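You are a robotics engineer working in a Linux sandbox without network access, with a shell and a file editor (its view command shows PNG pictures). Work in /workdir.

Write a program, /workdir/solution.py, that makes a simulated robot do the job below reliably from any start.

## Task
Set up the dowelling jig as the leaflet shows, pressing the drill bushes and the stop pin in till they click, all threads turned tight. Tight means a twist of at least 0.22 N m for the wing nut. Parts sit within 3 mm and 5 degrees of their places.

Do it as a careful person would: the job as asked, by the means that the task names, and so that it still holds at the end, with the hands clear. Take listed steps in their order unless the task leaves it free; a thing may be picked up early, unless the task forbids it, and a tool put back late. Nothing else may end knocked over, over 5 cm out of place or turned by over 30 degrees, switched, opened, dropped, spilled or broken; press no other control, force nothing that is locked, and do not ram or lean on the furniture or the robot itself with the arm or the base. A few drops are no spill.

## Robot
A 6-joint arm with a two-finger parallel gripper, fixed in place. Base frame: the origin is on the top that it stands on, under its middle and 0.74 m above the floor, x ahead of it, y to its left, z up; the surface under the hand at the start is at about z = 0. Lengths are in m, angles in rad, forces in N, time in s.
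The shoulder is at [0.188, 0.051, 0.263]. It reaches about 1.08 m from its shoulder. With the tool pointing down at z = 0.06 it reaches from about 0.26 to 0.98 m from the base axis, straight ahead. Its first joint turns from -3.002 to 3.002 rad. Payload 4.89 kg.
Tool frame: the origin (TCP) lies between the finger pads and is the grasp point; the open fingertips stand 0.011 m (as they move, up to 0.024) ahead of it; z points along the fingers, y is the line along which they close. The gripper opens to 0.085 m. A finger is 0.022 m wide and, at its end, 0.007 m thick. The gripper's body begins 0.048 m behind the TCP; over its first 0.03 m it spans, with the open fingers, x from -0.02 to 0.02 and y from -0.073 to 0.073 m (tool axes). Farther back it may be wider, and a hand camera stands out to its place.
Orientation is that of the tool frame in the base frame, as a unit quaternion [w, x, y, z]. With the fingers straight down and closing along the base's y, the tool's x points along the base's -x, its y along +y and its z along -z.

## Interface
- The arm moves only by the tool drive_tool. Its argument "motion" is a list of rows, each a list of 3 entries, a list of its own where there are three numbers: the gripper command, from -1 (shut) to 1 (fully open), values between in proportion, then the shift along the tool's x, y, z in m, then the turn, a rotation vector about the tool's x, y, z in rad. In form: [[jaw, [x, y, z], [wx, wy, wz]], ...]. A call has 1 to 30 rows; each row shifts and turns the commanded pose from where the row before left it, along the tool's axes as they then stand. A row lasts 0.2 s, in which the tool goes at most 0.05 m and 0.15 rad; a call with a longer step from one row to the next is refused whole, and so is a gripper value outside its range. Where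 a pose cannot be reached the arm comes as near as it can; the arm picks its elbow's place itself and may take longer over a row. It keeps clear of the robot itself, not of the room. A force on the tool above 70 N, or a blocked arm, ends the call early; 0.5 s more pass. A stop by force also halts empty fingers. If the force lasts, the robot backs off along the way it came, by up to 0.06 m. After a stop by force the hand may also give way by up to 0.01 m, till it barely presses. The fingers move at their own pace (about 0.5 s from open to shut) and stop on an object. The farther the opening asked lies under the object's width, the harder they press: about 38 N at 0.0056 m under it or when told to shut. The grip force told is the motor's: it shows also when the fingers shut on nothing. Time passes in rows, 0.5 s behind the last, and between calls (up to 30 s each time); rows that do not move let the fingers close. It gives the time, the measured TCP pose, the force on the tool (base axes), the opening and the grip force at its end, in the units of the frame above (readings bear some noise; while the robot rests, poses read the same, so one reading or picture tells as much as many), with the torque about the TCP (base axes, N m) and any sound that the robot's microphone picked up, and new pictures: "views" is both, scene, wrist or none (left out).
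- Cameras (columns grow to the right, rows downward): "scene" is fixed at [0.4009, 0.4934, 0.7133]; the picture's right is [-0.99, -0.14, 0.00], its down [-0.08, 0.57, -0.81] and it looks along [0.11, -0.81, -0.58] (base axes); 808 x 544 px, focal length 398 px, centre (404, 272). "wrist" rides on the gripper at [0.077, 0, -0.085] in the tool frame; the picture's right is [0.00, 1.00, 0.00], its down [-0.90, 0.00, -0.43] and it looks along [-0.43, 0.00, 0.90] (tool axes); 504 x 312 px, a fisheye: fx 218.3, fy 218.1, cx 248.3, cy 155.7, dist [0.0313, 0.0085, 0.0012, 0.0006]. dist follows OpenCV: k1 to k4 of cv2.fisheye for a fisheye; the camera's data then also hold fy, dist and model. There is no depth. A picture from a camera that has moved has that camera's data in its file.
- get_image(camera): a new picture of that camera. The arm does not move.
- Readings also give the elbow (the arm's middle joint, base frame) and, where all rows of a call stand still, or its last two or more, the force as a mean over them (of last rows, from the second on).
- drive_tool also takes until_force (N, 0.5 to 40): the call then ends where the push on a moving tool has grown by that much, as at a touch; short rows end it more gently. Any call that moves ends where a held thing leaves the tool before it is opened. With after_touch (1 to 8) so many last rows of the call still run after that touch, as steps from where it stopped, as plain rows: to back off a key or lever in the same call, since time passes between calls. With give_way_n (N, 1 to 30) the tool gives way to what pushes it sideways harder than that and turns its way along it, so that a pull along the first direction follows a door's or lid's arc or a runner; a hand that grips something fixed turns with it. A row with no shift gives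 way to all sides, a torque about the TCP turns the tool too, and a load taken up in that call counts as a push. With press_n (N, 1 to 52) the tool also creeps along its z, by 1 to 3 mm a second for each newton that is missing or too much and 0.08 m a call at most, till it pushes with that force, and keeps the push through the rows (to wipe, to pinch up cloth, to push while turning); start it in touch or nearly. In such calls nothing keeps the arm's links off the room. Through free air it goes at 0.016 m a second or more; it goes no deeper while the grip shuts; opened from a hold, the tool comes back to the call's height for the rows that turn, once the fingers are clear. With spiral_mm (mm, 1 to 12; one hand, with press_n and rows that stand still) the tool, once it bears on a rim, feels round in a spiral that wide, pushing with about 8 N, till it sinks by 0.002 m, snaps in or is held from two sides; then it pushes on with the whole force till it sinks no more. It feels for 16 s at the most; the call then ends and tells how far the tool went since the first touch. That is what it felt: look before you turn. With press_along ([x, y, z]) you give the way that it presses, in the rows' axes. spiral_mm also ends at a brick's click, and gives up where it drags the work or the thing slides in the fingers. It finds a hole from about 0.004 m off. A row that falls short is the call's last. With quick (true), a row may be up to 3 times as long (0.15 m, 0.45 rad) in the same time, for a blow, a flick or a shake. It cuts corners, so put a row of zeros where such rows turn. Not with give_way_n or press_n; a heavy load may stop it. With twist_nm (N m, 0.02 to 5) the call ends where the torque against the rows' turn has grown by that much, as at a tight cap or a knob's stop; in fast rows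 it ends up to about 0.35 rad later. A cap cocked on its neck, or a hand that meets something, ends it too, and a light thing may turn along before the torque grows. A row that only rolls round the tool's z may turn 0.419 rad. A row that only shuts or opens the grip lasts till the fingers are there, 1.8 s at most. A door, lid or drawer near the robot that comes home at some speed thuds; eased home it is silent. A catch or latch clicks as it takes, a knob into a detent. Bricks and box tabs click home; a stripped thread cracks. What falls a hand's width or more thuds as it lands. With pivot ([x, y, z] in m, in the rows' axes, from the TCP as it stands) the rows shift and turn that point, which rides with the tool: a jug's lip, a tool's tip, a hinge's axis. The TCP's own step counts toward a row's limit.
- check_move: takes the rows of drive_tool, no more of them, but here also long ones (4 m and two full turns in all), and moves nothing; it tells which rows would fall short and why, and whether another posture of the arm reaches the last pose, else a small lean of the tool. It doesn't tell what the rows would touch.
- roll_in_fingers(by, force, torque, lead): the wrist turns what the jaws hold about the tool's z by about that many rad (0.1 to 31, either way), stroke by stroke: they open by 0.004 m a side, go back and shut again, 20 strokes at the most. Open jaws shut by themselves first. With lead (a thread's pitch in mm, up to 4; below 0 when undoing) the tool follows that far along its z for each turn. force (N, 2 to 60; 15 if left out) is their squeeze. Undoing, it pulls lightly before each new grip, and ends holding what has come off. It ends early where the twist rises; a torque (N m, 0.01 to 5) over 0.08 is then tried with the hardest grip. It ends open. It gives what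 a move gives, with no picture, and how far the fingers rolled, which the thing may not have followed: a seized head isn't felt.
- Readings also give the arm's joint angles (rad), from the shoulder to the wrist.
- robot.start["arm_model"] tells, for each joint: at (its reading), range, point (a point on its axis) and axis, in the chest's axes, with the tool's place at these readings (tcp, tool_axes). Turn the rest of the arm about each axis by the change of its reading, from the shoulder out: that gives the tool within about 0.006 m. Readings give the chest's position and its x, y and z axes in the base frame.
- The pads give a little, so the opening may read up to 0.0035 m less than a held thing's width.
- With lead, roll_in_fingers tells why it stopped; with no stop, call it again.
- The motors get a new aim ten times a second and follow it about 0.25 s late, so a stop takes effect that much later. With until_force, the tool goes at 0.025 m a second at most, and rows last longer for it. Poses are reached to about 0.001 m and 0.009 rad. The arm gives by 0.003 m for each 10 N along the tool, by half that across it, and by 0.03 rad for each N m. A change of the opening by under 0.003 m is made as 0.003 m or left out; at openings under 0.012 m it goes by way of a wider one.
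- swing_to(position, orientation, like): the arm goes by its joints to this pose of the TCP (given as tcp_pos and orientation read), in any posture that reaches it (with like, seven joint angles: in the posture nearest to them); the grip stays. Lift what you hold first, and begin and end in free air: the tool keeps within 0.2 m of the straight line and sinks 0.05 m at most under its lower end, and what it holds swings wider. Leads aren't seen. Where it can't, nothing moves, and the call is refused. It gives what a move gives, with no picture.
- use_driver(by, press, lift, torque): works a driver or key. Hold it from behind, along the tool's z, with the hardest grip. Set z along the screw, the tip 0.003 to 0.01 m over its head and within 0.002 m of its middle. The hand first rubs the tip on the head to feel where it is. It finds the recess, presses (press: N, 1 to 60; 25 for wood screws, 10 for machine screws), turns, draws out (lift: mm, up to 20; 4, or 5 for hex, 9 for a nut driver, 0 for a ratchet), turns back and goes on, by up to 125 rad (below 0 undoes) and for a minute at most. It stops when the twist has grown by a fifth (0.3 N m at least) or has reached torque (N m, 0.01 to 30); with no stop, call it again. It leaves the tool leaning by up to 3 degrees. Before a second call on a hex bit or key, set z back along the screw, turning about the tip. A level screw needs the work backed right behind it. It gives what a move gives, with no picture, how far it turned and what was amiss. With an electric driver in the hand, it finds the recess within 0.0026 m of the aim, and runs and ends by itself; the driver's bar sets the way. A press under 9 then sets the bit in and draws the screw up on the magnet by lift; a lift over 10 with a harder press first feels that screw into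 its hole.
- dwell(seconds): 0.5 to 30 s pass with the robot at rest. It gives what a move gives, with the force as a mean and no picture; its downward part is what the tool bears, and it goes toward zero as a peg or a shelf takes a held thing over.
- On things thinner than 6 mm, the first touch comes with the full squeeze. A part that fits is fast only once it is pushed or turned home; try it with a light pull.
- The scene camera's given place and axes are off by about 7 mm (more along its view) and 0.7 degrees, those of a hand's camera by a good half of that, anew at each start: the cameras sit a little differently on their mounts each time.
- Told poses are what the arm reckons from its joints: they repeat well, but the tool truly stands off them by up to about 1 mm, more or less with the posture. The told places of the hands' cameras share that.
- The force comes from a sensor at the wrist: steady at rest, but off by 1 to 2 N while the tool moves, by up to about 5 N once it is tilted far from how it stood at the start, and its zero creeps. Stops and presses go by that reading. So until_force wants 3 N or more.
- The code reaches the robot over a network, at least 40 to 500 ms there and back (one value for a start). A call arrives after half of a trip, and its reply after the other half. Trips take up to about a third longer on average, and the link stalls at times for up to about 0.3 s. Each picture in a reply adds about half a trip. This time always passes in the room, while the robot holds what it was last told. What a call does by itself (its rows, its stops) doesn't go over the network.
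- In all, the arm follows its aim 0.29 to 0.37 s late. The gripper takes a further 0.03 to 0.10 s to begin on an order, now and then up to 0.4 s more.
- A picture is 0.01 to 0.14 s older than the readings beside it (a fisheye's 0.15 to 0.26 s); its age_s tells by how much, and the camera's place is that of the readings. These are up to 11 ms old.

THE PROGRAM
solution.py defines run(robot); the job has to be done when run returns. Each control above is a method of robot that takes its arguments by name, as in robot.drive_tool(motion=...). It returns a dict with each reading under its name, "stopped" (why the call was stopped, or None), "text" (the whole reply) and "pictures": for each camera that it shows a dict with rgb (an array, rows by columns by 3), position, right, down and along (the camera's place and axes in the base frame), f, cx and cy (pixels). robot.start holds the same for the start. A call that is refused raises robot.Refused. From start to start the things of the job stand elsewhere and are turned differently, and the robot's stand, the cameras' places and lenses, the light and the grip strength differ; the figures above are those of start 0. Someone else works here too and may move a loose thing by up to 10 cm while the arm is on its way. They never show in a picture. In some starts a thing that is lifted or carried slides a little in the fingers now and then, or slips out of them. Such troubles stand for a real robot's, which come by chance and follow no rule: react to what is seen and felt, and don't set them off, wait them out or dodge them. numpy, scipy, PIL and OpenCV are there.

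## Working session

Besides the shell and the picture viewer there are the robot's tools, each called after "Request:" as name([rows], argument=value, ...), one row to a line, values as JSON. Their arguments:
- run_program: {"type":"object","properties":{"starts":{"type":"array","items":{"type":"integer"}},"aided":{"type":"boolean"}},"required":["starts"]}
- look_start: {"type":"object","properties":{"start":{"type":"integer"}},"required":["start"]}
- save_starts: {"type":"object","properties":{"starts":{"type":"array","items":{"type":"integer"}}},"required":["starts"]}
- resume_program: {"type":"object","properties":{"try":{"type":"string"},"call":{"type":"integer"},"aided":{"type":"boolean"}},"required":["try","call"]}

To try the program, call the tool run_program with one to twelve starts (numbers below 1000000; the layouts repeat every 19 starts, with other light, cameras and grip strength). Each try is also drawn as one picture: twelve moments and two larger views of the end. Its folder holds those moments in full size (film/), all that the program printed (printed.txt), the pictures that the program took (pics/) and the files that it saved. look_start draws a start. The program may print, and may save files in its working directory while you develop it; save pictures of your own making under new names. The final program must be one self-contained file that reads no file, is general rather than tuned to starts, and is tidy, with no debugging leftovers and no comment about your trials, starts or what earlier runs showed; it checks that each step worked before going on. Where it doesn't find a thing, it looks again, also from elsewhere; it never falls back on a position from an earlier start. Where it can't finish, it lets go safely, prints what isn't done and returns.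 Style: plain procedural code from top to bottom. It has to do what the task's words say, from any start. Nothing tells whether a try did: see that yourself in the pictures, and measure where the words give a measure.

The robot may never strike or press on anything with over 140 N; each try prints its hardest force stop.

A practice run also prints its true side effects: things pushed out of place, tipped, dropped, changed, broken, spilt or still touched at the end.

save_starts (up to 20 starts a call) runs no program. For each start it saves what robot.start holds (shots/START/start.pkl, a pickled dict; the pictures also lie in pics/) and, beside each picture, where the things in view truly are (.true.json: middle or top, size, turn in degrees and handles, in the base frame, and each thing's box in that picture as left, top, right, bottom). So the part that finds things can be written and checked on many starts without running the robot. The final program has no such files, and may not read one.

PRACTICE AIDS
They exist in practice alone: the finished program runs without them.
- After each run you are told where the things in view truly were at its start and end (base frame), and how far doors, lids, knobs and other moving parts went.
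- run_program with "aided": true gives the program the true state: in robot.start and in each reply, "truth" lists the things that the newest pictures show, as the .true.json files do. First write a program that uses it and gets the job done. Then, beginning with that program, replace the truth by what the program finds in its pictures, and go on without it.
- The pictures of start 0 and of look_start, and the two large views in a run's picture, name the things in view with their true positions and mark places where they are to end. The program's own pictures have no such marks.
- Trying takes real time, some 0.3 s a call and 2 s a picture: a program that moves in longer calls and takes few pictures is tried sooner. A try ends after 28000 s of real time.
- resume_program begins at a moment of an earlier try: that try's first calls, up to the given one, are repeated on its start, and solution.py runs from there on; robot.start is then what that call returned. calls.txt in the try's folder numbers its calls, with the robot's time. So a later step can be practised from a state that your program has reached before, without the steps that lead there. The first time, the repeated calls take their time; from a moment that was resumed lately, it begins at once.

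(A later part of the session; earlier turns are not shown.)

Request:
run_program(starts=[8,17], aided=true)

```text
start 8: the program ran to its end; ended at 212 s after 157 calls; force stops 0; side effects: none; picture: runs/010_start8/film.png
truly, at the start (base frame, m): jig riser middle [0.394, 0.073, 0.012], turned 168.0 degrees; jig riser middle [0.295, -0.212, 0.012], turned 77.0 degrees; guide bar middle [0.439, -0.368, 0.011], turned -81.0 degrees; red drill bush middle [0.683, -0.348, 0.012], turned 19.0 degrees; yellow drill bush middle [0.792, -0.397, 0.02], turned -178.0 degrees; blue drill bush middle [0.724, -0.556, 0.016], turned -55.0 degrees; stop pin middle [0.746, -0.487, 0.009], turned 45.0 degrees; wing nut middle [0.246, -0.117, 0.009], turned 53.0 degrees; wing nut middle [0.407, -0.009, 0.009], turned -77.0 degrees; layout dye tin middle [0.721, 0.195, 0.568], turned -43.0 degrees; jig leaflet middle [0.738, 0.027, 0.133], turned -33.0 degrees
truly, at the end (base frame, m): jig riser middle [0.394, 0.073, 0.012], turned 168.0 degrees; jig riser middle [0.295, -0.212, 0.012], turned 77.0 degrees; guide bar middle [0.439, -0.368, 0.011], turned -81.0 degrees; red drill bush middle [0.683, -0.348, 0.012], turned 19.0 degrees; yellow drill bush middle [0.792, -0.397, 0.02], turned -178.0 degrees; blue drill bush middle [0.724, -0.556, 0.016], turned -55.0 degrees; stop pin middle [0.746, -0.487, 0.009], turned 45.0 degrees; wing nut middle [0.246, -0.117, 0.009], turned 53.0 degrees; wing nut middle [0.407, -0.009, 0.009], turned -77.0 degrees; jig leaflet middle [0.738, 0.027, 0.133], turned -33.0 degrees
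True 7 [ 0.5858 -0.1929] -45.0 [-0.0009 -0.0004 -0.003 ] blk [ 0.2601 -0.0286] leaf [ 0.6848 -0.0514] -34.0 33
no close ('yellow drill bush', (0.792, -0.397, 0.02))
no close ('yellow drill bush', (0.792, -0.397, 0.02))
125

start 17: the program ran to its end; ended at 175 s after 167 calls; force stops 0; side effects: none; picture: runs/010_start17/film.png
truly, at the start (base frame, m): jig riser middle [0.394, -0.754, 0.012], turned 169.0 degrees; jig riser middle [0.426, -0.812, 0.012], turned 90.0 degrees; guide bar middle [0.353, -0.503, 0.011], turned -44.0 degrees; red drill bush middle [-0.057, -0.407, 0.012], turned 59.0 degrees; yellow drill bush middle [0.342, -0.348, 0.013], turned 49.0 degrees; blue drill bush middle [0.095, -0.233, 0.016], turned -153.0 degrees; stop pin middle [0.127, -0.592, 0.009], turned 104.0 degrees; wing nut middle [0.352, -0.421, 0.009], turned -69.0 degrees; wing nut middle [0.488, -0.464, 0.009], turned 159.0 degrees
truly, at the end (base frame, m): jig riser middle [0.394, -0.754, 0.012], turned 169.0 degrees; jig riser middle [0.426, -0.812, 0.012], turned 90.0 degrees; guide bar middle [0.353, -0.503, 0.011], turned -44.0 degrees; red drill bush middle [-0.057, -0.407, 0.012], turned 59.0 degrees; yellow drill bush middle [0.342, -0.348, 0.013], turned 49.0 degrees; blue drill bush middle [0.095, -0.233, 0.016], turned -153.0 degrees; stop pin middle [0.127, -0.592, 0.009], turned 104.0 degrees; wing nut middle [0.352, -0.421, 0.009], turned -69.0 degrees; wing nut middle [0.488, -0.464, 0.009], turned 159.0 degrees
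True 7 [ 0.2633 -0.5856] 135.2 [ 0.0038 -0.0015  0.0046] blk [ 0.2601 -0.0286] leaf [ 0.232  -0.8084] 124.0 29
108
```

```bash
cd /workdir && ls -la . src tmp runs && wc -l src/*
```

```text
.:
total 68
drwxr-xr-x  8 agent agent  4096 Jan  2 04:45 .
drwxr-xr-x 22 root  root   4096 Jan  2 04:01 ..
drwxr-xr-x  2 agent agent  4096 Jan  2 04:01 pics
drwxr-xr-x 12 agent agent  4096 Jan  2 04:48 runs
drwxr-xr-x 21 agent agent  4096 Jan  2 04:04 shots
-rw-r--r--  1 agent agent 31615 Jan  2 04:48 solution.py
drwxr-xr-x  2 agent agent  4096 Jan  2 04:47 src
drwxr-xr-x  3 agent agent  4096 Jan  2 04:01 start0
drwxr-xr-x  2 agent agent  4096 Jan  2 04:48 tmp

runs:
total 48
drwxr-xr-x 12 agent agent 4096 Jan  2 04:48 .
drwxr-xr-x  8 agent agent 4096 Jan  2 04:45 ..
drwxr-xr-x  3 agent agent 4096 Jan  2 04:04 002_start1
drwxr-xr-x  4 agent agent 4096 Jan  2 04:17 003_start0
drwxr-xr-x  4 agent agent 4096 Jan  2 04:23 004_start0
drwxr-xr-x  4 agent agent 4096 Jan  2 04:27 005_start0
drwxr-xr-x  4 agent agent 4096 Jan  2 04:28 006_start0
drwxr-xr-x  4 agent agent 4096 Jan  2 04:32 007_start0
drwxr-xr-x  4 agent agent 4096 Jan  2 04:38 008_start0
drwxr-xr-x  4 agent agent 4096 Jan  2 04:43 009_start0
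drwxr-xr-x  4 agent agent 4096 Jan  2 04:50 010_start17
drwxr-xr-x  4 agent agent 4096 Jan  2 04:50 010_start8

src:
total 48
drwxr-xr-x 2 agent agent 4096 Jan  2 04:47 .
drwxr-xr-x 8 agent agent 4096 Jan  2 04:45 ..
-rw-r--r-- 1 agent agent 4831 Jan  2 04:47 a_model.py
-rw-r--r-- 1 agent agent 6605 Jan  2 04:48 b_arm.py
-rw-r--r-- 1 agent agent 1922 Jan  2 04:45 c_camera.py
-rw-r--r-- 1 agent agent 7904 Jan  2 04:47 d_jig.py
-rw-r--r-- 1 agent agent 8211 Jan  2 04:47 e_move.py

tmp:
total 22420
drwxr-xr-x 2 agent agent    4096 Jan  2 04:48 .
drwxr-xr-x 8 agent agent    4096 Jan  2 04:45 ..
-rw-r--r-- 1 agent agent 2283225 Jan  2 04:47 a.png
-rw-r--r-- 1 agent agent     925 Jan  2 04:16 arm.py
-rw-r--r-- 1 agent agent    2090 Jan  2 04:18 ba.py
-rw-r--r-- 1 agent agent     361 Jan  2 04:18 cal0.pkl
-rw-r--r-- 1 agent agent    1813 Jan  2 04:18 cam.py
-rw-r--r-- 1 agent agent    3200 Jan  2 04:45 coarse.pkl
-rw-r--r-- 1 agent agent    2142 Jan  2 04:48 collect.py
-rw-r--r-- 1 agent agent 2635854 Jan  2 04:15 leaf.png
-rw-r--r-- 1 agent agent     685 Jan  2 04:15 leaf.py
-rw-r--r-- 1 agent agent 2846722 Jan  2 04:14 m0.png
-rw-r--r-- 1 agent agent 2700306 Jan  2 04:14 m1.png
-rw-r--r-- 1 agent agent 2876936 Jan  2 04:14 m2.png
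-rw-r--r-- 1 agent agent 2732975 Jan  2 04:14 m3.png
-rw-r--r-- 1 agent agent 2023510 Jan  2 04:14 m4.png
-rw-r--r-- 1 agent agent    1288 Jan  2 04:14 mont.py
-rw-r--r-- 1 agent agent    1220 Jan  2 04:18 o1.py
-rw-r--r-- 1 agent agent     862 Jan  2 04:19 o2.py
-rw-r--r-- 1 agent agent    1640 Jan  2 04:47 t_hand.py
-rw-r--r-- 1 agent agent    1035 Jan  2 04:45 t_jig.py
-rw-r--r-- 1 agent agent     372 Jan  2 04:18 v1.py
-rw-r--r-- 1 agent agent     407 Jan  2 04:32 v2.py
-rw-r--r-- 1 agent agent 4761863 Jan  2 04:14 w.png
-rw-r--r-- 1 agent agent    4195 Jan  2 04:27 xl.py
  127 src/a_model.py
  117 src/b_arm.py
   42 src/c_camera.py
  150 src/d_jig.py
  184 src/e_move.py
  620 total
```

```bash
cd /workdir && cat src/a_model.py src/b_arm.py src/c_camera.py
```

```text
"""Set up the dowelling jig: risers, guide bar, wing nuts, drill bushes, stop pin.

Poses are 4 x 4 matrices in the robot's base frame; lengths are in metres.
A part's own frame has its origin at the middle of its foot and z along its axis.
The jig's frame lies on the bench amid the plate's four screws, with y toward the fence.
"""
from types import SimpleNamespace

import cv2
import numpy as np
from scipy.ndimage import map_coordinates
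from scipy.optimize import least_squares
from scipy.spatial.transform import Rotation

X, Y, Z = np.eye(3)
DOWN = np.diag([-1.0, 1.0, -1.0])


# ---------------------------------------------------------------- frames and solids

def frame(origin=(0, 0, 0), axes=np.eye(3)):
    """A pose, or a stack of poses, from origins and axes."""
    origin, axes = np.asarray(origin, float), np.asarray(axes, float)
    pose = np.zeros(np.broadcast_shapes(origin.shape[:-1], axes.shape[:-2]) + (4, 4))
    pose[..., :3, :3], pose[..., :3, 3], pose[..., 3, 3] = axes, origin, 1
    return pose


def turn(vector):
    """Rotation matrices from rotation vectors."""
    vector = np.asarray(vector, float)
    return Rotation.from_rotvec(vector.reshape(-1, 3)).as_matrix().reshape(vector.shape + (3,))


def about(axis, angle):
    return turn(np.asarray(angle, float)[..., None] * axis)


def inverse(pose):
    return np.linalg.inv(pose)


def apply(pose, points):
    return np.asarray(points, float) @ np.swapaxes(pose[..., :3, :3], -1, -2) + pose[..., None, :3, 3]


def spot(pose, point):
    return pose[..., :3, :3] @ np.asarray(point, float) + pose[..., :3, 3]


def shifted(pose, shift):
    return frame(shift) @ pose


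def unit(vector):
    return vector / (np.linalg.norm(vector, axis=-1, keepdims=True) + 1e-12)


def angle_between(a, b):
    return Rotation.from_matrix(a[:3, :3].T @ b[:3, :3]).magnitude()


def yaw_of(pose):
    return np.arctan2(pose[..., 1, 0], pose[..., 0, 0])


def prism(outline, low, high, pose=np.eye(4), colour=None):
    """A convex solid: an anticlockwise outline drawn out along z. Its faces are (normal, offset)."""
    outline = np.asarray(outline, float)
    side = unit(np.roll(outline, -1, 0) - outline)
    normals = np.vstack([np.c_[side[:, 1], -side[:, 0], np.zeros(len(side))], -Z, Z])
    offsets = np.r_[(normals[:-2, :2] * outline).sum(1), -low, high]
    corners = np.vstack([np.c_[outline, np.full(len(outline), z)] for z in (low, high)])
    return moved(SimpleNamespace(corners=corners, normals=normals, offsets=offsets, colour=colour), pose)


def moved(solid, pose):
    normals = solid.normals @ pose[:3, :3].T
    return SimpleNamespace(corners=apply(pose, solid.corners), normals=normals,
                           offsets=solid.offsets + normals @ pose[:3, 3], colour=solid.colour)


def box(x0, x1, y0, y1, low, high, colour=None):
    return prism([(x0, y0), (x1, y0), (x1, y1), (x0, y1)], low, high, colour=colour)


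def cylinder(diameter, low, high, at=(0, 0), colour=None, sides=24):
    angles = np.arange(sides) * 2 * np.pi / sides
    return prism(np.c_[np.cos(angles), np.sin(angles)] * diameter / 2 + at, low, high, colour=colour)


def gap_to(solid, points):
    """Distance of points from a solid: exact before its faces, on the short side at its edges."""
    return (points @ solid.normals.T - solid.offsets).max(-1)


def hidden(points, eye, solids):
    """Which points have one of the solids between them and the eye."""
    result = np.zeros(len(points), bool)
    for solid in solids:
        depth = points @ solid.normals.T - solid.offsets + 0.0003
        rate = (eye - points) @ solid.normals.T
        cross = -depth / np.where(np.abs(rate) < 1e-12, 1e-12, rate)
        enter = np.where(rate < 0, cross, 0).max(1)
        leave = np.where(rate >= 0, cross, 1).min(1)
        result |= np.maximum(enter, 0) < np.minimum(leave, 1)
    return result


# ---------------------------------------------------------------- the things of the job

PLATE_TOP, FENCE_TOP, BLOCK_TOP, STUD_TOP = 0.018, 0.038, 0.024, 0.078
RISER_TOP, BAR_TOP = 0.042, 0.064
STUD_X, STUD_Y, BUSH_X = 0.110, 0.024, 0.048
PIN_HOLE = (-0.060, -0.033)
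PLATE_MARKS = [(x, y, 0.003) for x in (-0.145, 0.145) for y in (-0.048, 0.048)] + [PIN_HOLE + (0.011,)]
PLATE = box(-0.16, 0.16, -0.063, 0.08, 0, PLATE_TOP)
PLATE_FACE = box(-0.16, 0.16, -0.0625, 0.0625, 0, PLATE_TOP)
FENCE = box(-0.16, 0.16, 0.062, 0.08, 0, FENCE_TOP)
STUDS = [cylinder(0.008, PLATE_TOP, STUD_TOP, (x, STUD_Y), sides=8) for x in (-STUD_X, STUD_X)]
BLOCK = box(-0.055, 0.055, -0.055, 0.055, 0, BLOCK_TOP)
SIDEWAYS = frame(axes=np.array([Y, Z, X]).T)
LEAFLET_WIDTH, LEAFLET_LEAN, LEAFLET_TOP, LEAFLET_DEPTH = 0.42, 0.134, 0.265, 0.193
LEAFLET = prism([(0, 0), (LEAFLET_DEPTH, 0), (LEAFLET_LEAN, LEAFLET_TOP)],
                -LEAFLET_WIDTH / 2, LEAFLET_WIDTH / 2, SIDEWAYS)


# ---------------------------------------------------------------- the arm's model

SHOULDER = np.array([0.06, 0.0, 0.263])
UPPER_ARM, FOREARM, WRIST_LINK, TOOL_LENGTH, SIDE_OFFSET = 0.425, 0.392, 0.100, 0.242, 0.134
TOOL_AT_ZERO = np.array([-X, Z, Y]).T
FULL_OPENING, PAD_HALF = 0.085, 0.011
PLINTH = box(-0.13, 0.155, -0.22, 0.135, 0, 0.103)
ROBOT_BODY = [cylinder(0.19, 0, 0.35, SHOULDER[:2], sides=12), cylinder(0.1, 0, 1.2, (-0.09, -0.18), sides=8)]


def joints_for(tool):
    """Joint angles, elbow up, for tool poses; not-a-number out of reach."""
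    with np.errstate(invalid="ignore"):
        wrist = tool[..., :3, 3] - TOOL_LENGTH * tool[..., :3, 2] - SHOULDER
        radius = np.hypot(wrist[..., 0], wrist[..., 1])
        pan = np.arctan2(wrist[..., 1], wrist[..., 0]) - np.arcsin(np.minimum(SIDE_OFFSET / radius, 1))
        rest = about(Z, -pan) @ tool[..., :3, :3] @ TOOL_AT_ZERO.T
        pitch = np.arctan2(-rest[..., 0, 1], -rest[..., 2, 1])
        out = np.sqrt(radius ** 2 - SIDE_OFFSET ** 2) - WRIST_LINK * np.cos(pitch)
        up = wrist[..., 2] + WRIST_LINK * np.sin(pitch)
        elbow = np.arccos((out ** 2 + up ** 2 - UPPER_ARM ** 2 - FOREARM ** 2) / (2 * UPPER_ARM * FOREARM))
        lift = np.arctan2(out, up) - np.arctan2(FOREARM * np.sin(elbow), UPPER_ARM + FOREARM * np.cos(elbow))
        return np.stack([pan, lift, elbow, lift + elbow - pitch, np.arccos(np.clip(rest[..., 1, 1], -1, 1)),
                         np.arctan2(-rest[..., 1, 0], rest[..., 1, 2])], -1)


def tool_axes(joints):
    pan, lift, elbow, bend, swing, roll = np.moveaxis(joints, -1, 0)
    return about(Z, pan) @ about(Y, lift + elbow - bend) @ about(X, -swing) @ about(Y, roll) @ TOOL_AT_ZERO


def joint_room(job, joints):
    """How far the joints stay from their ends, from a stretched elbow and from a folded wrist."""
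    room = np.minimum(joints - job.limits[:, 0], job.limits[:, 1] - joints).min(-1)
    room = np.minimum(room, np.minimum(joints[..., 2] - 0.2, np.sin(joints[..., 4]) - 0.35))
    return np.nan_to_num(room, nan=-1.0)


def tip_reach(opening):
    """How far the fingertips stand ahead of the TCP."""
    return np.interp(opening, [0, 0.025, 0.04, 0.06, 0.085], [0.0238, 0.0237, 0.0223, 0.0188, 0.0107])


def hand_solids(opening):
    """What the fingers hide from the wrist camera, in the tool frame."""
    tip, inner = tip_reach(opening), opening / 2
    solids = [cylinder(0.076, -0.14, -0.066, sides=12)]
    for pose in (np.eye(4), frame(axes=about(Z, np.pi))):
        link = [(inner + 0.001, tip - 0.036), (0.004, -0.08), (0.04, -0.11), (0.072, -0.085), (0.072, -0.05),
                (inner + 0.034, tip - 0.043), (inner + 0.01, tip - 0.026)]
        solids += [moved(box(-PAD_HALF, PAD_HALF, inner, inner + 0.0075, tip - 0.0375, tip), pose),
                   prism(cv2.convexHull(np.float32(link))[:, 0], -0.016, 0.016, pose @ SIDEWAYS)]
    return solids


def hand_balls(opening):
    """Balls (x, y, z, radius) that fill the hand and its camera, in the tool frame."""
    tip, inner = tip_reach(opening), opening / 2
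    finger = [(x, inner + y, tip, 0) for x in (-PAD_HALF, 0, PAD_HALF) for y in (0, 0.007)]
    finger += [(x, inner + 0.0037, tip - back, 0.0038) for x in (-0.0075, 0, 0.0075)
               for back in (0.004, 0.011, 0.018, 0.025)]
    finger += [(x, inner + y, tip - back, radius) for x in (-0.007, 0.007)
               for y, back, radius in ((0.008, 0.034, 0.007), (0.016, 0.042, 0.009), (0.023, 0.052, 0.010))]
    finger += [(0, inner + 0.01, tip - 0.06, 0.019), (0, 0.052, -0.068, 0.02)]
    body = [(0, 0, -0.075, 0.027), (0, 0, -0.1, 0.042), (0, 0, -0.135, 0.044), (0, 0, -0.17, 0.046),
            (0.081, 0, -0.094, 0.027), (0.055, 0, -0.11, 0.016),
            (-0.034, 0, -0.095, 0.027), (-0.034, 0, -0.125, 0.027)]
    return np.array(finger + [(x, -y, z, r) for x, y, z, r in finger] + body)


def arm_balls(tool, joints):
    """Centres and radii of balls along the arm: the upper arm's, then the forearm's and the wrist's."""
    pan, lift, elbow = joints[..., 0], joints[..., 1], joints[..., 2]
    ahead = np.stack([np.cos(pan), np.sin(pan), 0 * pan], -1)
    side = np.cross(Z, ahead)
    upper = UPPER_ARM * (ahead * np.sin(lift)[..., None] + Z * np.cos(lift)[..., None])
    fore = FOREARM * (ahead * np.sin(lift + elbow)[..., None] + Z * np.cos(lift + elbow)[..., None])
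    first = SHOULDER + upper + fore
    last = tool[..., :3, 3] - TOOL_LENGTH * tool[..., :3, 2]
    second = first + SIDE_OFFSET * side
    balls = [(SHOULDER + 0.138 * side + k * upper, 0.075) for k in (0, 0.2, 0.4, 0.6, 0.8, 1)]
    balls += [(SHOULDER + upper + k * fore, 0.055) for k in (0, 0.2, 0.4, 0.6, 0.8)]
    balls += [(first, 0.058), ((first + second) / 2, 0.048), (second, 0.055), (second - 0.25 * (last - second), 0.05),
              (last, 0.055), (last - 0.02 * tool[..., :3, 2], 0.05), (last + 0.04 * tool[..., :3, 2], 0.046)]
    return np.stack([centre for centre, _ in balls], -2), np.array([radius for _, radius in balls])


def clearance(job, tools, opening, solids, load=()):
    """Room left round the robot at each tool pose; below zero where it would touch or cannot go.

    The fingers need only be free; the hand and the arm, known less exactly, count with a margin.
    """
    joints = joints_for(tools)
    room = np.minimum(joint_room(job, joints) - 0.06, 1.0)
    able = room > 0
    if not able.any():
        return room
    balls = np.vstack([hand_balls(opening)] + [np.c_[points, np.zeros(len(points))] for points in load])
    arm, arm_radii = arm_balls(tools[able], joints[able])
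    centres = np.concatenate([apply(tools[able], balls[:, :3]), arm[:, 6:]], 1)
    radii = np.r_[balls[:, 3], arm_radii[6:]]
    radii = radii + np.where(radii > 0.025, 0.006, 0)
    gaps = np.where(radii > 0, centres[..., 2] - radii, 1).min(1) + 0.001
    gaps = np.minimum(np.where(gaps > 0.002, gaps + 0.004, gaps), 0.05)
    for solid in solids + [PLINTH]:
        near = ((centres + radii[:, None] > solid.corners.min(0) - 0.02)
                & (centres - radii[:, None] < solid.corners.max(0) + 0.02)).all(-1)
        rows, columns = np.nonzero(near)
        np.minimum.at(gaps, rows, gap_to(solid, centres[near]) - radii[columns])
    for solid in ROBOT_BODY:
        gaps = np.minimum(gaps, (gap_to(solid, centres) - radii).min(1))
    outer = np.r_[np.nonzero(balls[:, 3] > 0.019)[0], len(radii) - np.arange(1, 6)]
    apart = np.linalg.norm(centres[:, outer, None] - arm[:, None, :6], axis=-1) - radii[outer, None] - arm_radii[:6]
    room[able] = np.minimum(gaps, apart.min((1, 2)))
    return room


# ---------------------------------------------------------------- pictures

def view_of(picture):
    """A picture with its camera's told pose and lens."""
    axes = Rotation.from_matrix(np.array([picture["right"], picture["down"], picture["along"]]).T).as_matrix()
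    rgb = np.asarray(picture["rgb"], np.float32)
    told = frame(picture["position"], axes)
    return SimpleNamespace(log=np.log(rgb + 8), told=told, pose=told, dist=picture.get("dist"), hand=[],
                           focal=np.array([picture["f"], picture.get("fy", picture["f"])]),
                           centre=np.array([picture["cx"], picture["cy"]]),
                           lit=np.ones(rgb.shape[:2], np.float32))


def project(view, points, pose=None):
    """Pixel (column, row) of points."""
    pose = view.pose if pose is None else pose
    local = (points - pose[:3, 3]) @ pose[:3, :3]
    if view.dist is None:
        return view.centre + view.focal * local[..., :2] / np.maximum(local[..., 2:], 1e-3)
    radius = np.hypot(local[..., 0], local[..., 1]) + 1e-9
    angle = np.arctan2(radius, local[..., 2])
    bent = angle * np.polyval(np.r_[view.dist[::-1], 1], angle * angle)
    return view.centre + view.focal * local[..., :2] * (bent / radius)[..., None]


def sample(image, pixels):
    """Values of an image at pixels; zero outside it."""
    flat = pixels.reshape(-1, pixels.shape[-2], 2).astype(np.float32)
    values = cv2.remap(image, flat, None, cv2.INTER_LINEAR, borderMode=cv2.BORDER_CONSTANT)
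    return values.reshape(pixels.shape[:-1] + image.shape[2:])


def blur(image, sigma):
    return cv2.GaussianBlur(image, (0, 0), sigma)


def grid(pose, half_x, half_y, step):
    """Points on a pose's xy plane, as rows (y) by columns (x)."""
    xs, ys = np.meshgrid(np.arange(-half_x, half_x + step / 2, step), np.arange(-half_y, half_y + step / 2, step))
    return apply(pose, np.stack([xs, ys, 0 * xs], -1))
```

```bash
cd /workdir && cat src/d_jig.py src/e_move.py tmp/collect.py
```

```text
# ---------------------------------------------------------------- finding the fixed things

CALIBRATION_VIEWS = [(0, (0, -0.1, 1), 0.24), (np.pi / 2, (0, -0.6, 1), 0.2), (np.pi / 2, (0.3, -0.1, 1), 0.2),
                     (np.pi, (0, -0.1, 1), 0.24), (-np.pi / 2, (0, -0.4, 1), 0.2), (-np.pi / 2, (-0.4, -0.2, 1), 0.2)]


def bright_patch(view, centre, half, step, solid, yaws):
    """Best pose and match of a solid's top face, which is lighter than the bench around it."""
    top = solid.corners[:, 2].max()
    points = grid(frame((centre[0], centre[1], top)), half, half, step)
    pixels = project(view, points)
    seen = sample(view.lit, pixels) > 0.99
    light = sample(view.log[..., 1], pixels)
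    light[~seen] = np.median(light[seen]) if seen.any() else 0
    reach = step * np.ceil((np.linalg.norm(solid.corners[:, :2], axis=1).max() + 0.035) / step)
    found = []
    for yaw in yaws:
        gap = gap_to(solid, grid(frame(Z * top / 2, about(Z, -yaw)), reach, reach, step))
        inside, rim = (gap < -step / 3).astype(np.float32), ((gap > step / 3) & (gap < 0.03)).astype(np.float32)
        means = [cv2.filter2D(light, -1, mask / mask.sum()) for mask in (inside, rim)]
        spreads = [cv2.filter2D(light ** 2, -1, mask / mask.sum()) - mean ** 2
                   for mask, mean in zip((inside, rim), means)]
        match = (means[0] - means[1]) / np.sqrt(np.maximum(2 * spreads[0] + spreads[1], 0) + 0.04)
        row, column = np.unravel_index(match.argmax(), match.shape)
        found.append((match[row, column], frame(points[row, column] * (1, 1, 0), about(Z, yaw))))
    return max(found, key=lambda entry: entry[0])


def fixed_solids(job):
    """The jig, the holed block, the leaflet and the wall with its shelf, as far as they are known."""
    return job.fixed + [PLINTH]


def dark_mark(view, pose, x, y, radius):
    """Pixel and contrast of a round dark mark near (x, y) on the plate, or None."""
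    half = radius + 0.009
    points = grid(pose @ frame((x, y, PLATE_TOP)), half, half, 0.0004)
    pixels = project(view, points)
    if sample(view.lit, pixels).min() < 0.99:
        return None
    light = np.exp(sample(view.log[..., :2].mean(2), pixels))
    dark = 1 - light / np.percentile(light, 75)
    middle = len(points) // 2
    off = np.linalg.norm(points - points[middle, middle], axis=-1)
    centre = points.reshape(-1, 3)[np.where(off < 0.007, blur(dark, radius / 0.0008), -1).argmax()]
    for _ in range(4):
        off = np.linalg.norm(points - centre, axis=-1)
        around = np.median(dark[(off > radius + 0.002) & (off < radius + 0.004)])
        contrast = np.median(dark[off < 0.85 * radius]) - around
        if contrast < 0.15:
            return None
        weight = np.clip((dark - around) / contrast - 0.2, 0, 0.6) * (off < radius + 0.002)
        centre = (points * weight[..., None]).sum((0, 1)) / weight.sum()
    return project(view, centre), contrast


def plate_in(view, guess, span):
    """The plate's pose as one wrist picture shows it, and the pixels of its marks by number."""
    yaws = yaw_of(guess) + np.radians(np.arange(-span, span + 1, 1.0))
    _, pose = bright_patch(view, guess[:2, 3], 0.26, 0.002, PLATE_FACE, yaws)
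    readings = []
    for candidate in (pose, pose @ frame(axes=about(Z, np.pi))):
        marks = {number: dark_mark(view, candidate, *mark) for number, mark in enumerate(PLATE_MARKS)}
        marks = {number: mark for number, mark in marks.items() if mark}
        readings.append((marks[4][1] if 4 in marks else 0, candidate, {n: mark[0] for n, mark in marks.items()}))
    return max(readings, key=lambda reading: reading[0])


def calibrate(job, sightings):
    """Fit the camera's seat on the hand and the jig's pose to the plate's marks. Gives the misfit in pixels."""
    marks = np.array([(x, y, PLATE_TOP) for x, y, _ in PLATE_MARKS])
    start = job.jig

    def poses(values):
        return frame(values[:3], turn(values[3:6])), start @ frame(values[6:9], about(Z, values[9]))

    def misfit(values):
        error, jig = poses(values)
        misses = [project(view, spot(jig, marks[number]), view.told @ error) - pixel
                  for view, found in sightings for number, pixel in found.items()]
        return np.r_[np.ravel(misses), values[:3] / 0.02, values[3:6] / 0.03, values[8] / 0.0005]

    result = least_squares(misfit, np.zeros(10), loss="soft_l1", f_scale=0.4, x_scale=0.01)
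    job.camera_error, job.jig = poses(result.x)
    job.jig[2, 3] = 0
    return np.median(np.abs(result.fun[:-7]))


def find_leaflet(job, views):
    """The leaflet's pose: the place behind the jig where its face is whiter than what borders it."""
    along = np.linspace(0.03, 0.97, 12)
    border = np.array([(u, v) for u in along for v in (0, 1)] + [(u, v) for u in (0, 1) for v in along])

    def on_face(margin):
        u, v = ((border - 0.5) * (1 + margin * np.array([2 / LEAFLET_WIDTH, 2 / 0.297])) + 0.5).T
        return np.c_[(u - 0.5) * LEAFLET_WIDTH, v * LEAFLET_LEAN, v * LEAFLET_TOP]

    best = np.array([0, 0.2, 0])
    for spans, step, margin in (((0.36, 0.16, 0.5), 0.02, 0.02), ((0.03, 0.03, 0.08), 0.005, 0.006)):
        axes = [np.arange(-span, span + 1e-6, size) for span, size in zip(spans, (step, step, 2.5 * step))]
        tries = best + np.stack(np.meshgrid(*axes), -1).reshape(-1, 3)
        poses = job.jig @ frame(tries * (1, 1, 0), about(Z, tries[:, 2]))
        score = np.zeros(len(poses))
        for view in views:
            white = np.clip((blur(view.log[..., 2], 1) - view.log[..., 2][view.lit > 0].min()) / 4, 0, 1)
            white = np.dstack([white, view.lit])
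            inner, outer = (sample(white, project(view, apply(poses, on_face(m)))) for m in (-margin, margin))
            score += (np.clip(inner[..., 0] - outer[..., 0], -0.25, 0.25) * inner[..., 1] * outer[..., 1]).sum(1)
        best = tries[score.argmax()]
    return poses[score.argmax()]


def find_jig(job):
    """Find the jig, calibrate the wrist camera on it and map what stands round it."""
    for _ in range(3):
        scene = view_of(job.robot.get_image(camera="scene")["pictures"]["scene"])
        _, guess = bright_patch(scene, (0.45, -0.15), 0.75, 0.006, PLATE_FACE, np.radians(np.arange(0, 180, 4)))
        job.fixed = [box(-2, 2, -2, 2, 0, LEAFLET_TOP)]
        view = look(job, spot(guess, Z * 0.27), 0.14)
        contrast, pose, marks = plate_in(view, guess, 6) if view else (0, None, {})
        if contrast and len(marks) >= 3:
            break
    else:
        return False
    job.jig = pose
    room = [box(-1.5, 1.5, 0.41, 1, 0, 1.5), box(-1.5, 1.5, 0.28, 1, 0.42, 0.72)]
    job.fixed = [moved(solid, pose) for solid in room + [box(-0.6, 0.6, 0.1, 1, 0, LEAFLET_TOP),
                                                         box(-1, 1, -1, 1, 0, STUD_TOP)]]
    views, sightings = [view], [(view, marks)]
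    for heading, side, distance in CALIBRATION_VIEWS:
        view = look(job, spot(pose, (0, -0.01, STUD_TOP + 0.001)), distance,
                    pose[:3, :3] @ side, yaw_of(pose) + heading)
        if view:
            views.append(view)
            contrast, seen, marks = plate_in(view, pose, 3)
            if contrast and angle_between(seen, pose) < 0.2:
                sightings.append((view, marks))
    if len(sightings) < 4 or calibrate(job, sightings) > 1.0:
        return False
    job.overview = [corrected(job, view) for view in views]
    guess = job.jig @ frame((0.27, -0.03, 0))
    yaws = yaw_of(guess) + np.radians(np.arange(-16, 17, 2))
    _, job.block = max((bright_patch(view, guess[:2, 3], 0.14, 0.002, BLOCK, yaws) for view in views),
                       key=lambda entry: entry[0])
    job.leaflet = find_leaflet(job, views)
    job.fixed = [moved(solid, job.jig) for solid in [PLATE, FENCE] + STUDS + room]
    job.fixed += [moved(BLOCK, job.block), moved(LEAFLET, job.leaflet)]
    return True


# ---------------------------------------------------------------- moving

def note(job, reply):
    """Take over the readings of a reply."""
    w, x, y, z = reply["orientation"]
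    job.reply = reply
    job.tool = frame(reply["tcp_pos"], Rotation.from_quat([x, y, z, w]).as_matrix())
    job.heard += [line for line in reply["text"].splitlines() if line.startswith("heard")]
    return reply


def settle(job, pose):
    """Name the pose outright, so that the arm's aim and the program's agree again."""
    x, y, z, w = Rotation.from_matrix(pose[:3, :3]).as_quat().tolist()
    try:
        note(job, job.robot.swing_to(position=pose[:3, 3].tolist(), orientation=[w, x, y, z],
                                     like=job.reply["joint angles"]))
        job.aim = pose
    except job.robot.Refused:
        job.aim = job.tool


def rows_through(job, start, poses):
    jaw = float(np.clip(2 * job.opening / FULL_OPENING - 1, -1, 1))
    rows = []
    for before, after in zip([start] + list(poses), poses):
        step = inverse(before) @ after
        rows.append([jaw, step[:3, 3].tolist(), Rotation.from_matrix(step[:3, :3]).as_rotvec().tolist()])
    return rows


def drive(job, poses, **limits):
    """Go through the poses, one a row. False if the arm stopped or fell short on the way."""
    for first in range(0, len(poses), 30):
        batch = poses[first:first + 30]
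        reply = note(job, job.robot.drive_tool(motion=rows_through(job, job.aim, batch), **limits))
        if "out of reach" in reply["text"]:
            settle(job, job.tool)
            return False
        job.aim = job.tool if reply["stopped"] or "press_n" in limits else batch[-1]
        if reply["stopped"]:
            return False
    return True


def line(start, end, step=0.04, swing=0.13):
    """Poses on the straight way from start to end, the start left out."""
    spin = Rotation.from_matrix(start[:3, :3].T @ end[:3, :3]).as_rotvec()
    shift = end[:3, 3] - start[:3, 3]
    count = int(max(np.linalg.norm(shift) / step, np.linalg.norm(spin) / swing)) + 1
    share = np.arange(1, count + 1)[:, None] / count
    return frame(start[:3, 3] + share * shift, start[:3, :3] @ turn(share * spin))


def slide(job, pose, step=0.04, **limits):
    return drive(job, line(job.aim, pose, step), **limits)


def rest(job, rows=2, **limits):
    return drive(job, [job.aim] * rows, **limits)


def set_fingers(job, opening):
    """Open or shut the fingers; gives the width that they reached."""
    job.opening = opening
    rest(job, 3)
    return job.reply["width"]


def arc(start, end):
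    """Poses round the robot's base from start to end, with the wrist turning the way that its joints allow."""
    joints = joints_for(np.array([start, end]))
    if np.isnan(joints).any():
        return None
    ends = np.array([start[:3, 3], end[:3, 3]]) - SHOULDER * (1, 1, 0)
    polar = np.c_[np.hypot(ends[:, 0], ends[:, 1]), np.arctan2(ends[:, 1], ends[:, 0]), ends[:, 2]]
    change, travel = joints[1] - joints[0], polar[1] - polar[0]
    spin = abs(change[0]) + abs(change[1] + change[2] - change[3]) + abs(change[4]) + abs(change[5])
    count = int(max(np.linalg.norm(travel * (1, polar[:, 0].max(), 1)) / 0.04, spin / 0.14)) + 1
    share = np.arange(1, count + 1)[:, None] / count
    radius, bearing, height = (polar[0] + share * travel).T
    places = np.c_[radius * np.cos(bearing) + SHOULDER[0], radius * np.sin(bearing), height]
    return frame(places, tool_axes(joints[0] + share * change))


def raised(pose, height):
    return shifted(pose, Z * max(height - pose[2, 3], 0))


def routes(job, goal):
    """Ways to the goal as lists of legs, the plainest first: low, higher, then by the open space before the jig."""
    start = job.aim
    middle = frame(spot(job.jig, (0, -0.08, 0)) if job.jig is not None else (0.55, -0.2, 0), DOWN)
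    middle[:3, :3] = about(Z, np.arctan2(middle[1, 3], middle[0, 3])) @ DOWN
    for detour in (False, True):
        for height in (0, 0.09, 0.13, 0.17, 0.22, 0.28, 0.34):
            for share in (1, 0):
                stops = [raised(start, height * share), raised(goal, height * share)]
                if detour:
                    stops.insert(1, raised(middle, max(height, 0.15)))
                legs = [arc(a, b) for a, b in zip(stops, stops[1:])]
                if all(leg is not None for leg in legs) and (share or detour):
                    rise = [line(start, stops[0])] if stops[0][2, 3] > start[2, 3] + 0.001 else []
                    sink = [line(stops[-1], goal)] if stops[-1][2, 3] > goal[2, 3] + 0.001 else []
                    yield rise + legs + sink


def travel(job, goal):
    """Go to the goal through free air. False if there is no clear way or the arm did not get there."""
    solids, opening = obstacles(job), job.reply["width"]
    load = [apply(job.held.in_hand, job.held.kind.hull)] if job.held else []
    ends = clearance(job, np.array([job.aim, goal]), opening, solids, load)
    needed = min(0.012, ends.min() - 0.002)
    for legs in routes(job, goal):
        poses = np.concatenate(legs)
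        between = frame((poses[1:, :3, 3] + poses[:-1, :3, 3]) / 2, poses[1:, :3, :3])
        if clearance(job, np.concatenate([poses, between]), opening, solids, load).min() < needed:
            continue
        coarse = poses[::-1][::len(poses) // 30 + 1][::-1]
        try:
            if "would fall short" in job.robot.check_move(motion=rows_through(job, job.aim, coarse))["text"]:
                continue
        except job.robot.Refused:
            continue
        if not all(drive(job, leg) for leg in legs):
            return False
        settle(job, goal)
        return True
    return False


def snap(job):
    """A wrist picture, taken at rest, with what the fingers hide masked out."""
    rest(job, 1)
    view = view_of(job.robot.get_image(camera="wrist")["pictures"]["wrist"])
    view.tool = view.told @ inverse(job.camera_told)
    view.opening = job.reply["width"]
    return corrected(job, view)


def corrected(job, view):
    view.pose = view.told @ job.camera_error
    view.hand = [moved(solid, view.tool) for solid in hand_solids(view.opening)]
    rows, columns = np.indices(view.lit.shape)
    lit = (np.hypot(columns - view.centre[0], rows - view.centre[1]) < 1.08 * view.focal[0]).astype(np.uint8)
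    for solid in view.hand:
        cv2.fillConvexPoly(lit, cv2.convexHull(np.int32(project(view, solid.corners))), 0)
    view.lit = cv2.erode(lit, np.ones((9, 9), np.uint8)).astype(np.float32)
    return view


def look(job, target, distance, side=Z, heading=None, unlike=()):
    """Photograph a point from about that distance and side, and from other sides than the views in `unlike`."""
    camera = job.camera_told @ job.camera_error
    leans = np.array([0 * X] + [lean * np.array([np.cos(a), np.sin(a), 0]) for lean in (0.2, 0.4, 0.6, 0.8, 1.0)
                                for a in np.arange(12) * np.pi / 6])
    headings = np.arange(12) * np.pi / 6
    upright = about(Z, headings) @ DOWN @ about(Y, 0.22)
    axes = (turn(leans)[:, None] @ upright).reshape(-1, 3, 3)
    sides = np.repeat(turn(leans) @ Z, len(headings), 0)
    solids = obstacles(job)
    for scale in (1.0, 1.25, 0.8, 1.6):
        eyes = target + sides * distance * scale
        tools = frame(eyes - axes @ camera[:3, 3], axes)
        cost = 2 * np.linalg.norm(sides - unit(np.asarray(side, float)), axis=1) + 0.7 * (1 + axes[:, 2, 2])
        if heading is None:
            cost += 0.12 * np.abs(joints_for(tools) - joints_for(job.aim)).sum(1)
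        else:
            cost += 1 - np.cos(np.tile(headings, len(leans)) - heading)
        for view in unlike:
            cost += 6 * np.maximum(0.5 - np.linalg.norm(sides - unit(view.pose[:3, 3] - target), axis=1), 0)
        cost[clearance(job, tools, job.reply["width"], solids) < 0.012] = np.nan
        tries = 0
        for index in np.argsort(cost)[:np.isfinite(cost).sum()]:
            if hidden(np.array([target]), eyes[index], fixed_solids(job)).any():
                continue
            if travel(job, tools[index]):
                return snap(job)
            tries += 1
            if tries == 4:
                break
    return None


import pickle,time
def obstacles(job): return fixed_solids(job)+[box(-2,2,-2,2,0,.035)]
def new_job(robot):
    job = SimpleNamespace(robot=robot, heard=[], held=None, jig=None, fixed=[], opening=FULL_OPENING, camera_error=np.eye(4))
    note(job, robot.start); job.aim=job.tool
    job.limits=np.delete(np.array(robot.start["arm_model"]["range"]),2,0)
    job.camera_told=inverse(job.tool)@view_of(robot.start["pictures"]["wrist"]).told
    return job
def run(robot):
    np.set_printoptions(precision=4,suppress=True,linewidth=200)
    job=new_job(robot); PICS=[]; TR={}
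    class W:
        Refused=robot.Refused
        def __getattr__(s,n):
            def f(**k):
                r=getattr(robot,n)(**k)
                if n=='get_image' and k['camera']=='wrist': PICS.append((r['pictures']['wrist'],job.reply['width']))
                for t in r.get('truth',[]): TR[(t['name'],tuple(t['centre']))]=t
                if n=='check_move' and 'short' in r['text']: print('CHK',r['text'][:130])
                if r['stopped']: print(n,r['stopped'])
                return r
            return f
    job.robot=W(); t=time.time()
    ok=find_jig(job); n0=len(PICS); e=job.camera_error
    print(ok,n0,job.jig[:2,3],np.degrees(yaw_of(job.jig)).round(1),e[:3,3],'blk',(inverse(job.jig)@job.block)[:2,3],'leaf',job.leaflet[:2,3],np.degrees(yaw_of(job.leaflet)).round(0),round(time.time()-t))
    for x,y in [(-.39,-.2),(-.39,.1),(-.13,.11),(-.13,-.2),(.13,-.2),(.13,.11),(.39,.1),(.39,-.2)]:
        if not look(job,spot(job.jig,(x,y,.012)),.34): print('no survey',x,y)
    n1=len(PICS); close=[]
    for k,th in list(TR.items()):
        if 'leaflet' in k[0] or 'tin' in k[0]: continue
        vs=[]
        for i in range(2):
            v=look(job,np.array(th['centre']),.26 if 'bar' in k[0] else .18,unlike=vs)
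            if v: vs.append(v); close.append((k,len(PICS)-1))
            else: print('no close',k)
    pickle.dump(dict(pics=PICS,truth=TR,n0=n0,n1=n1,close=close,jig=job.jig,block=job.block,leaflet=job.leaflet,err=job.camera_error,told=job.camera_told,limits=job.limits),open('data.pkl','wb'))
    print(round(time.time()-t))
```

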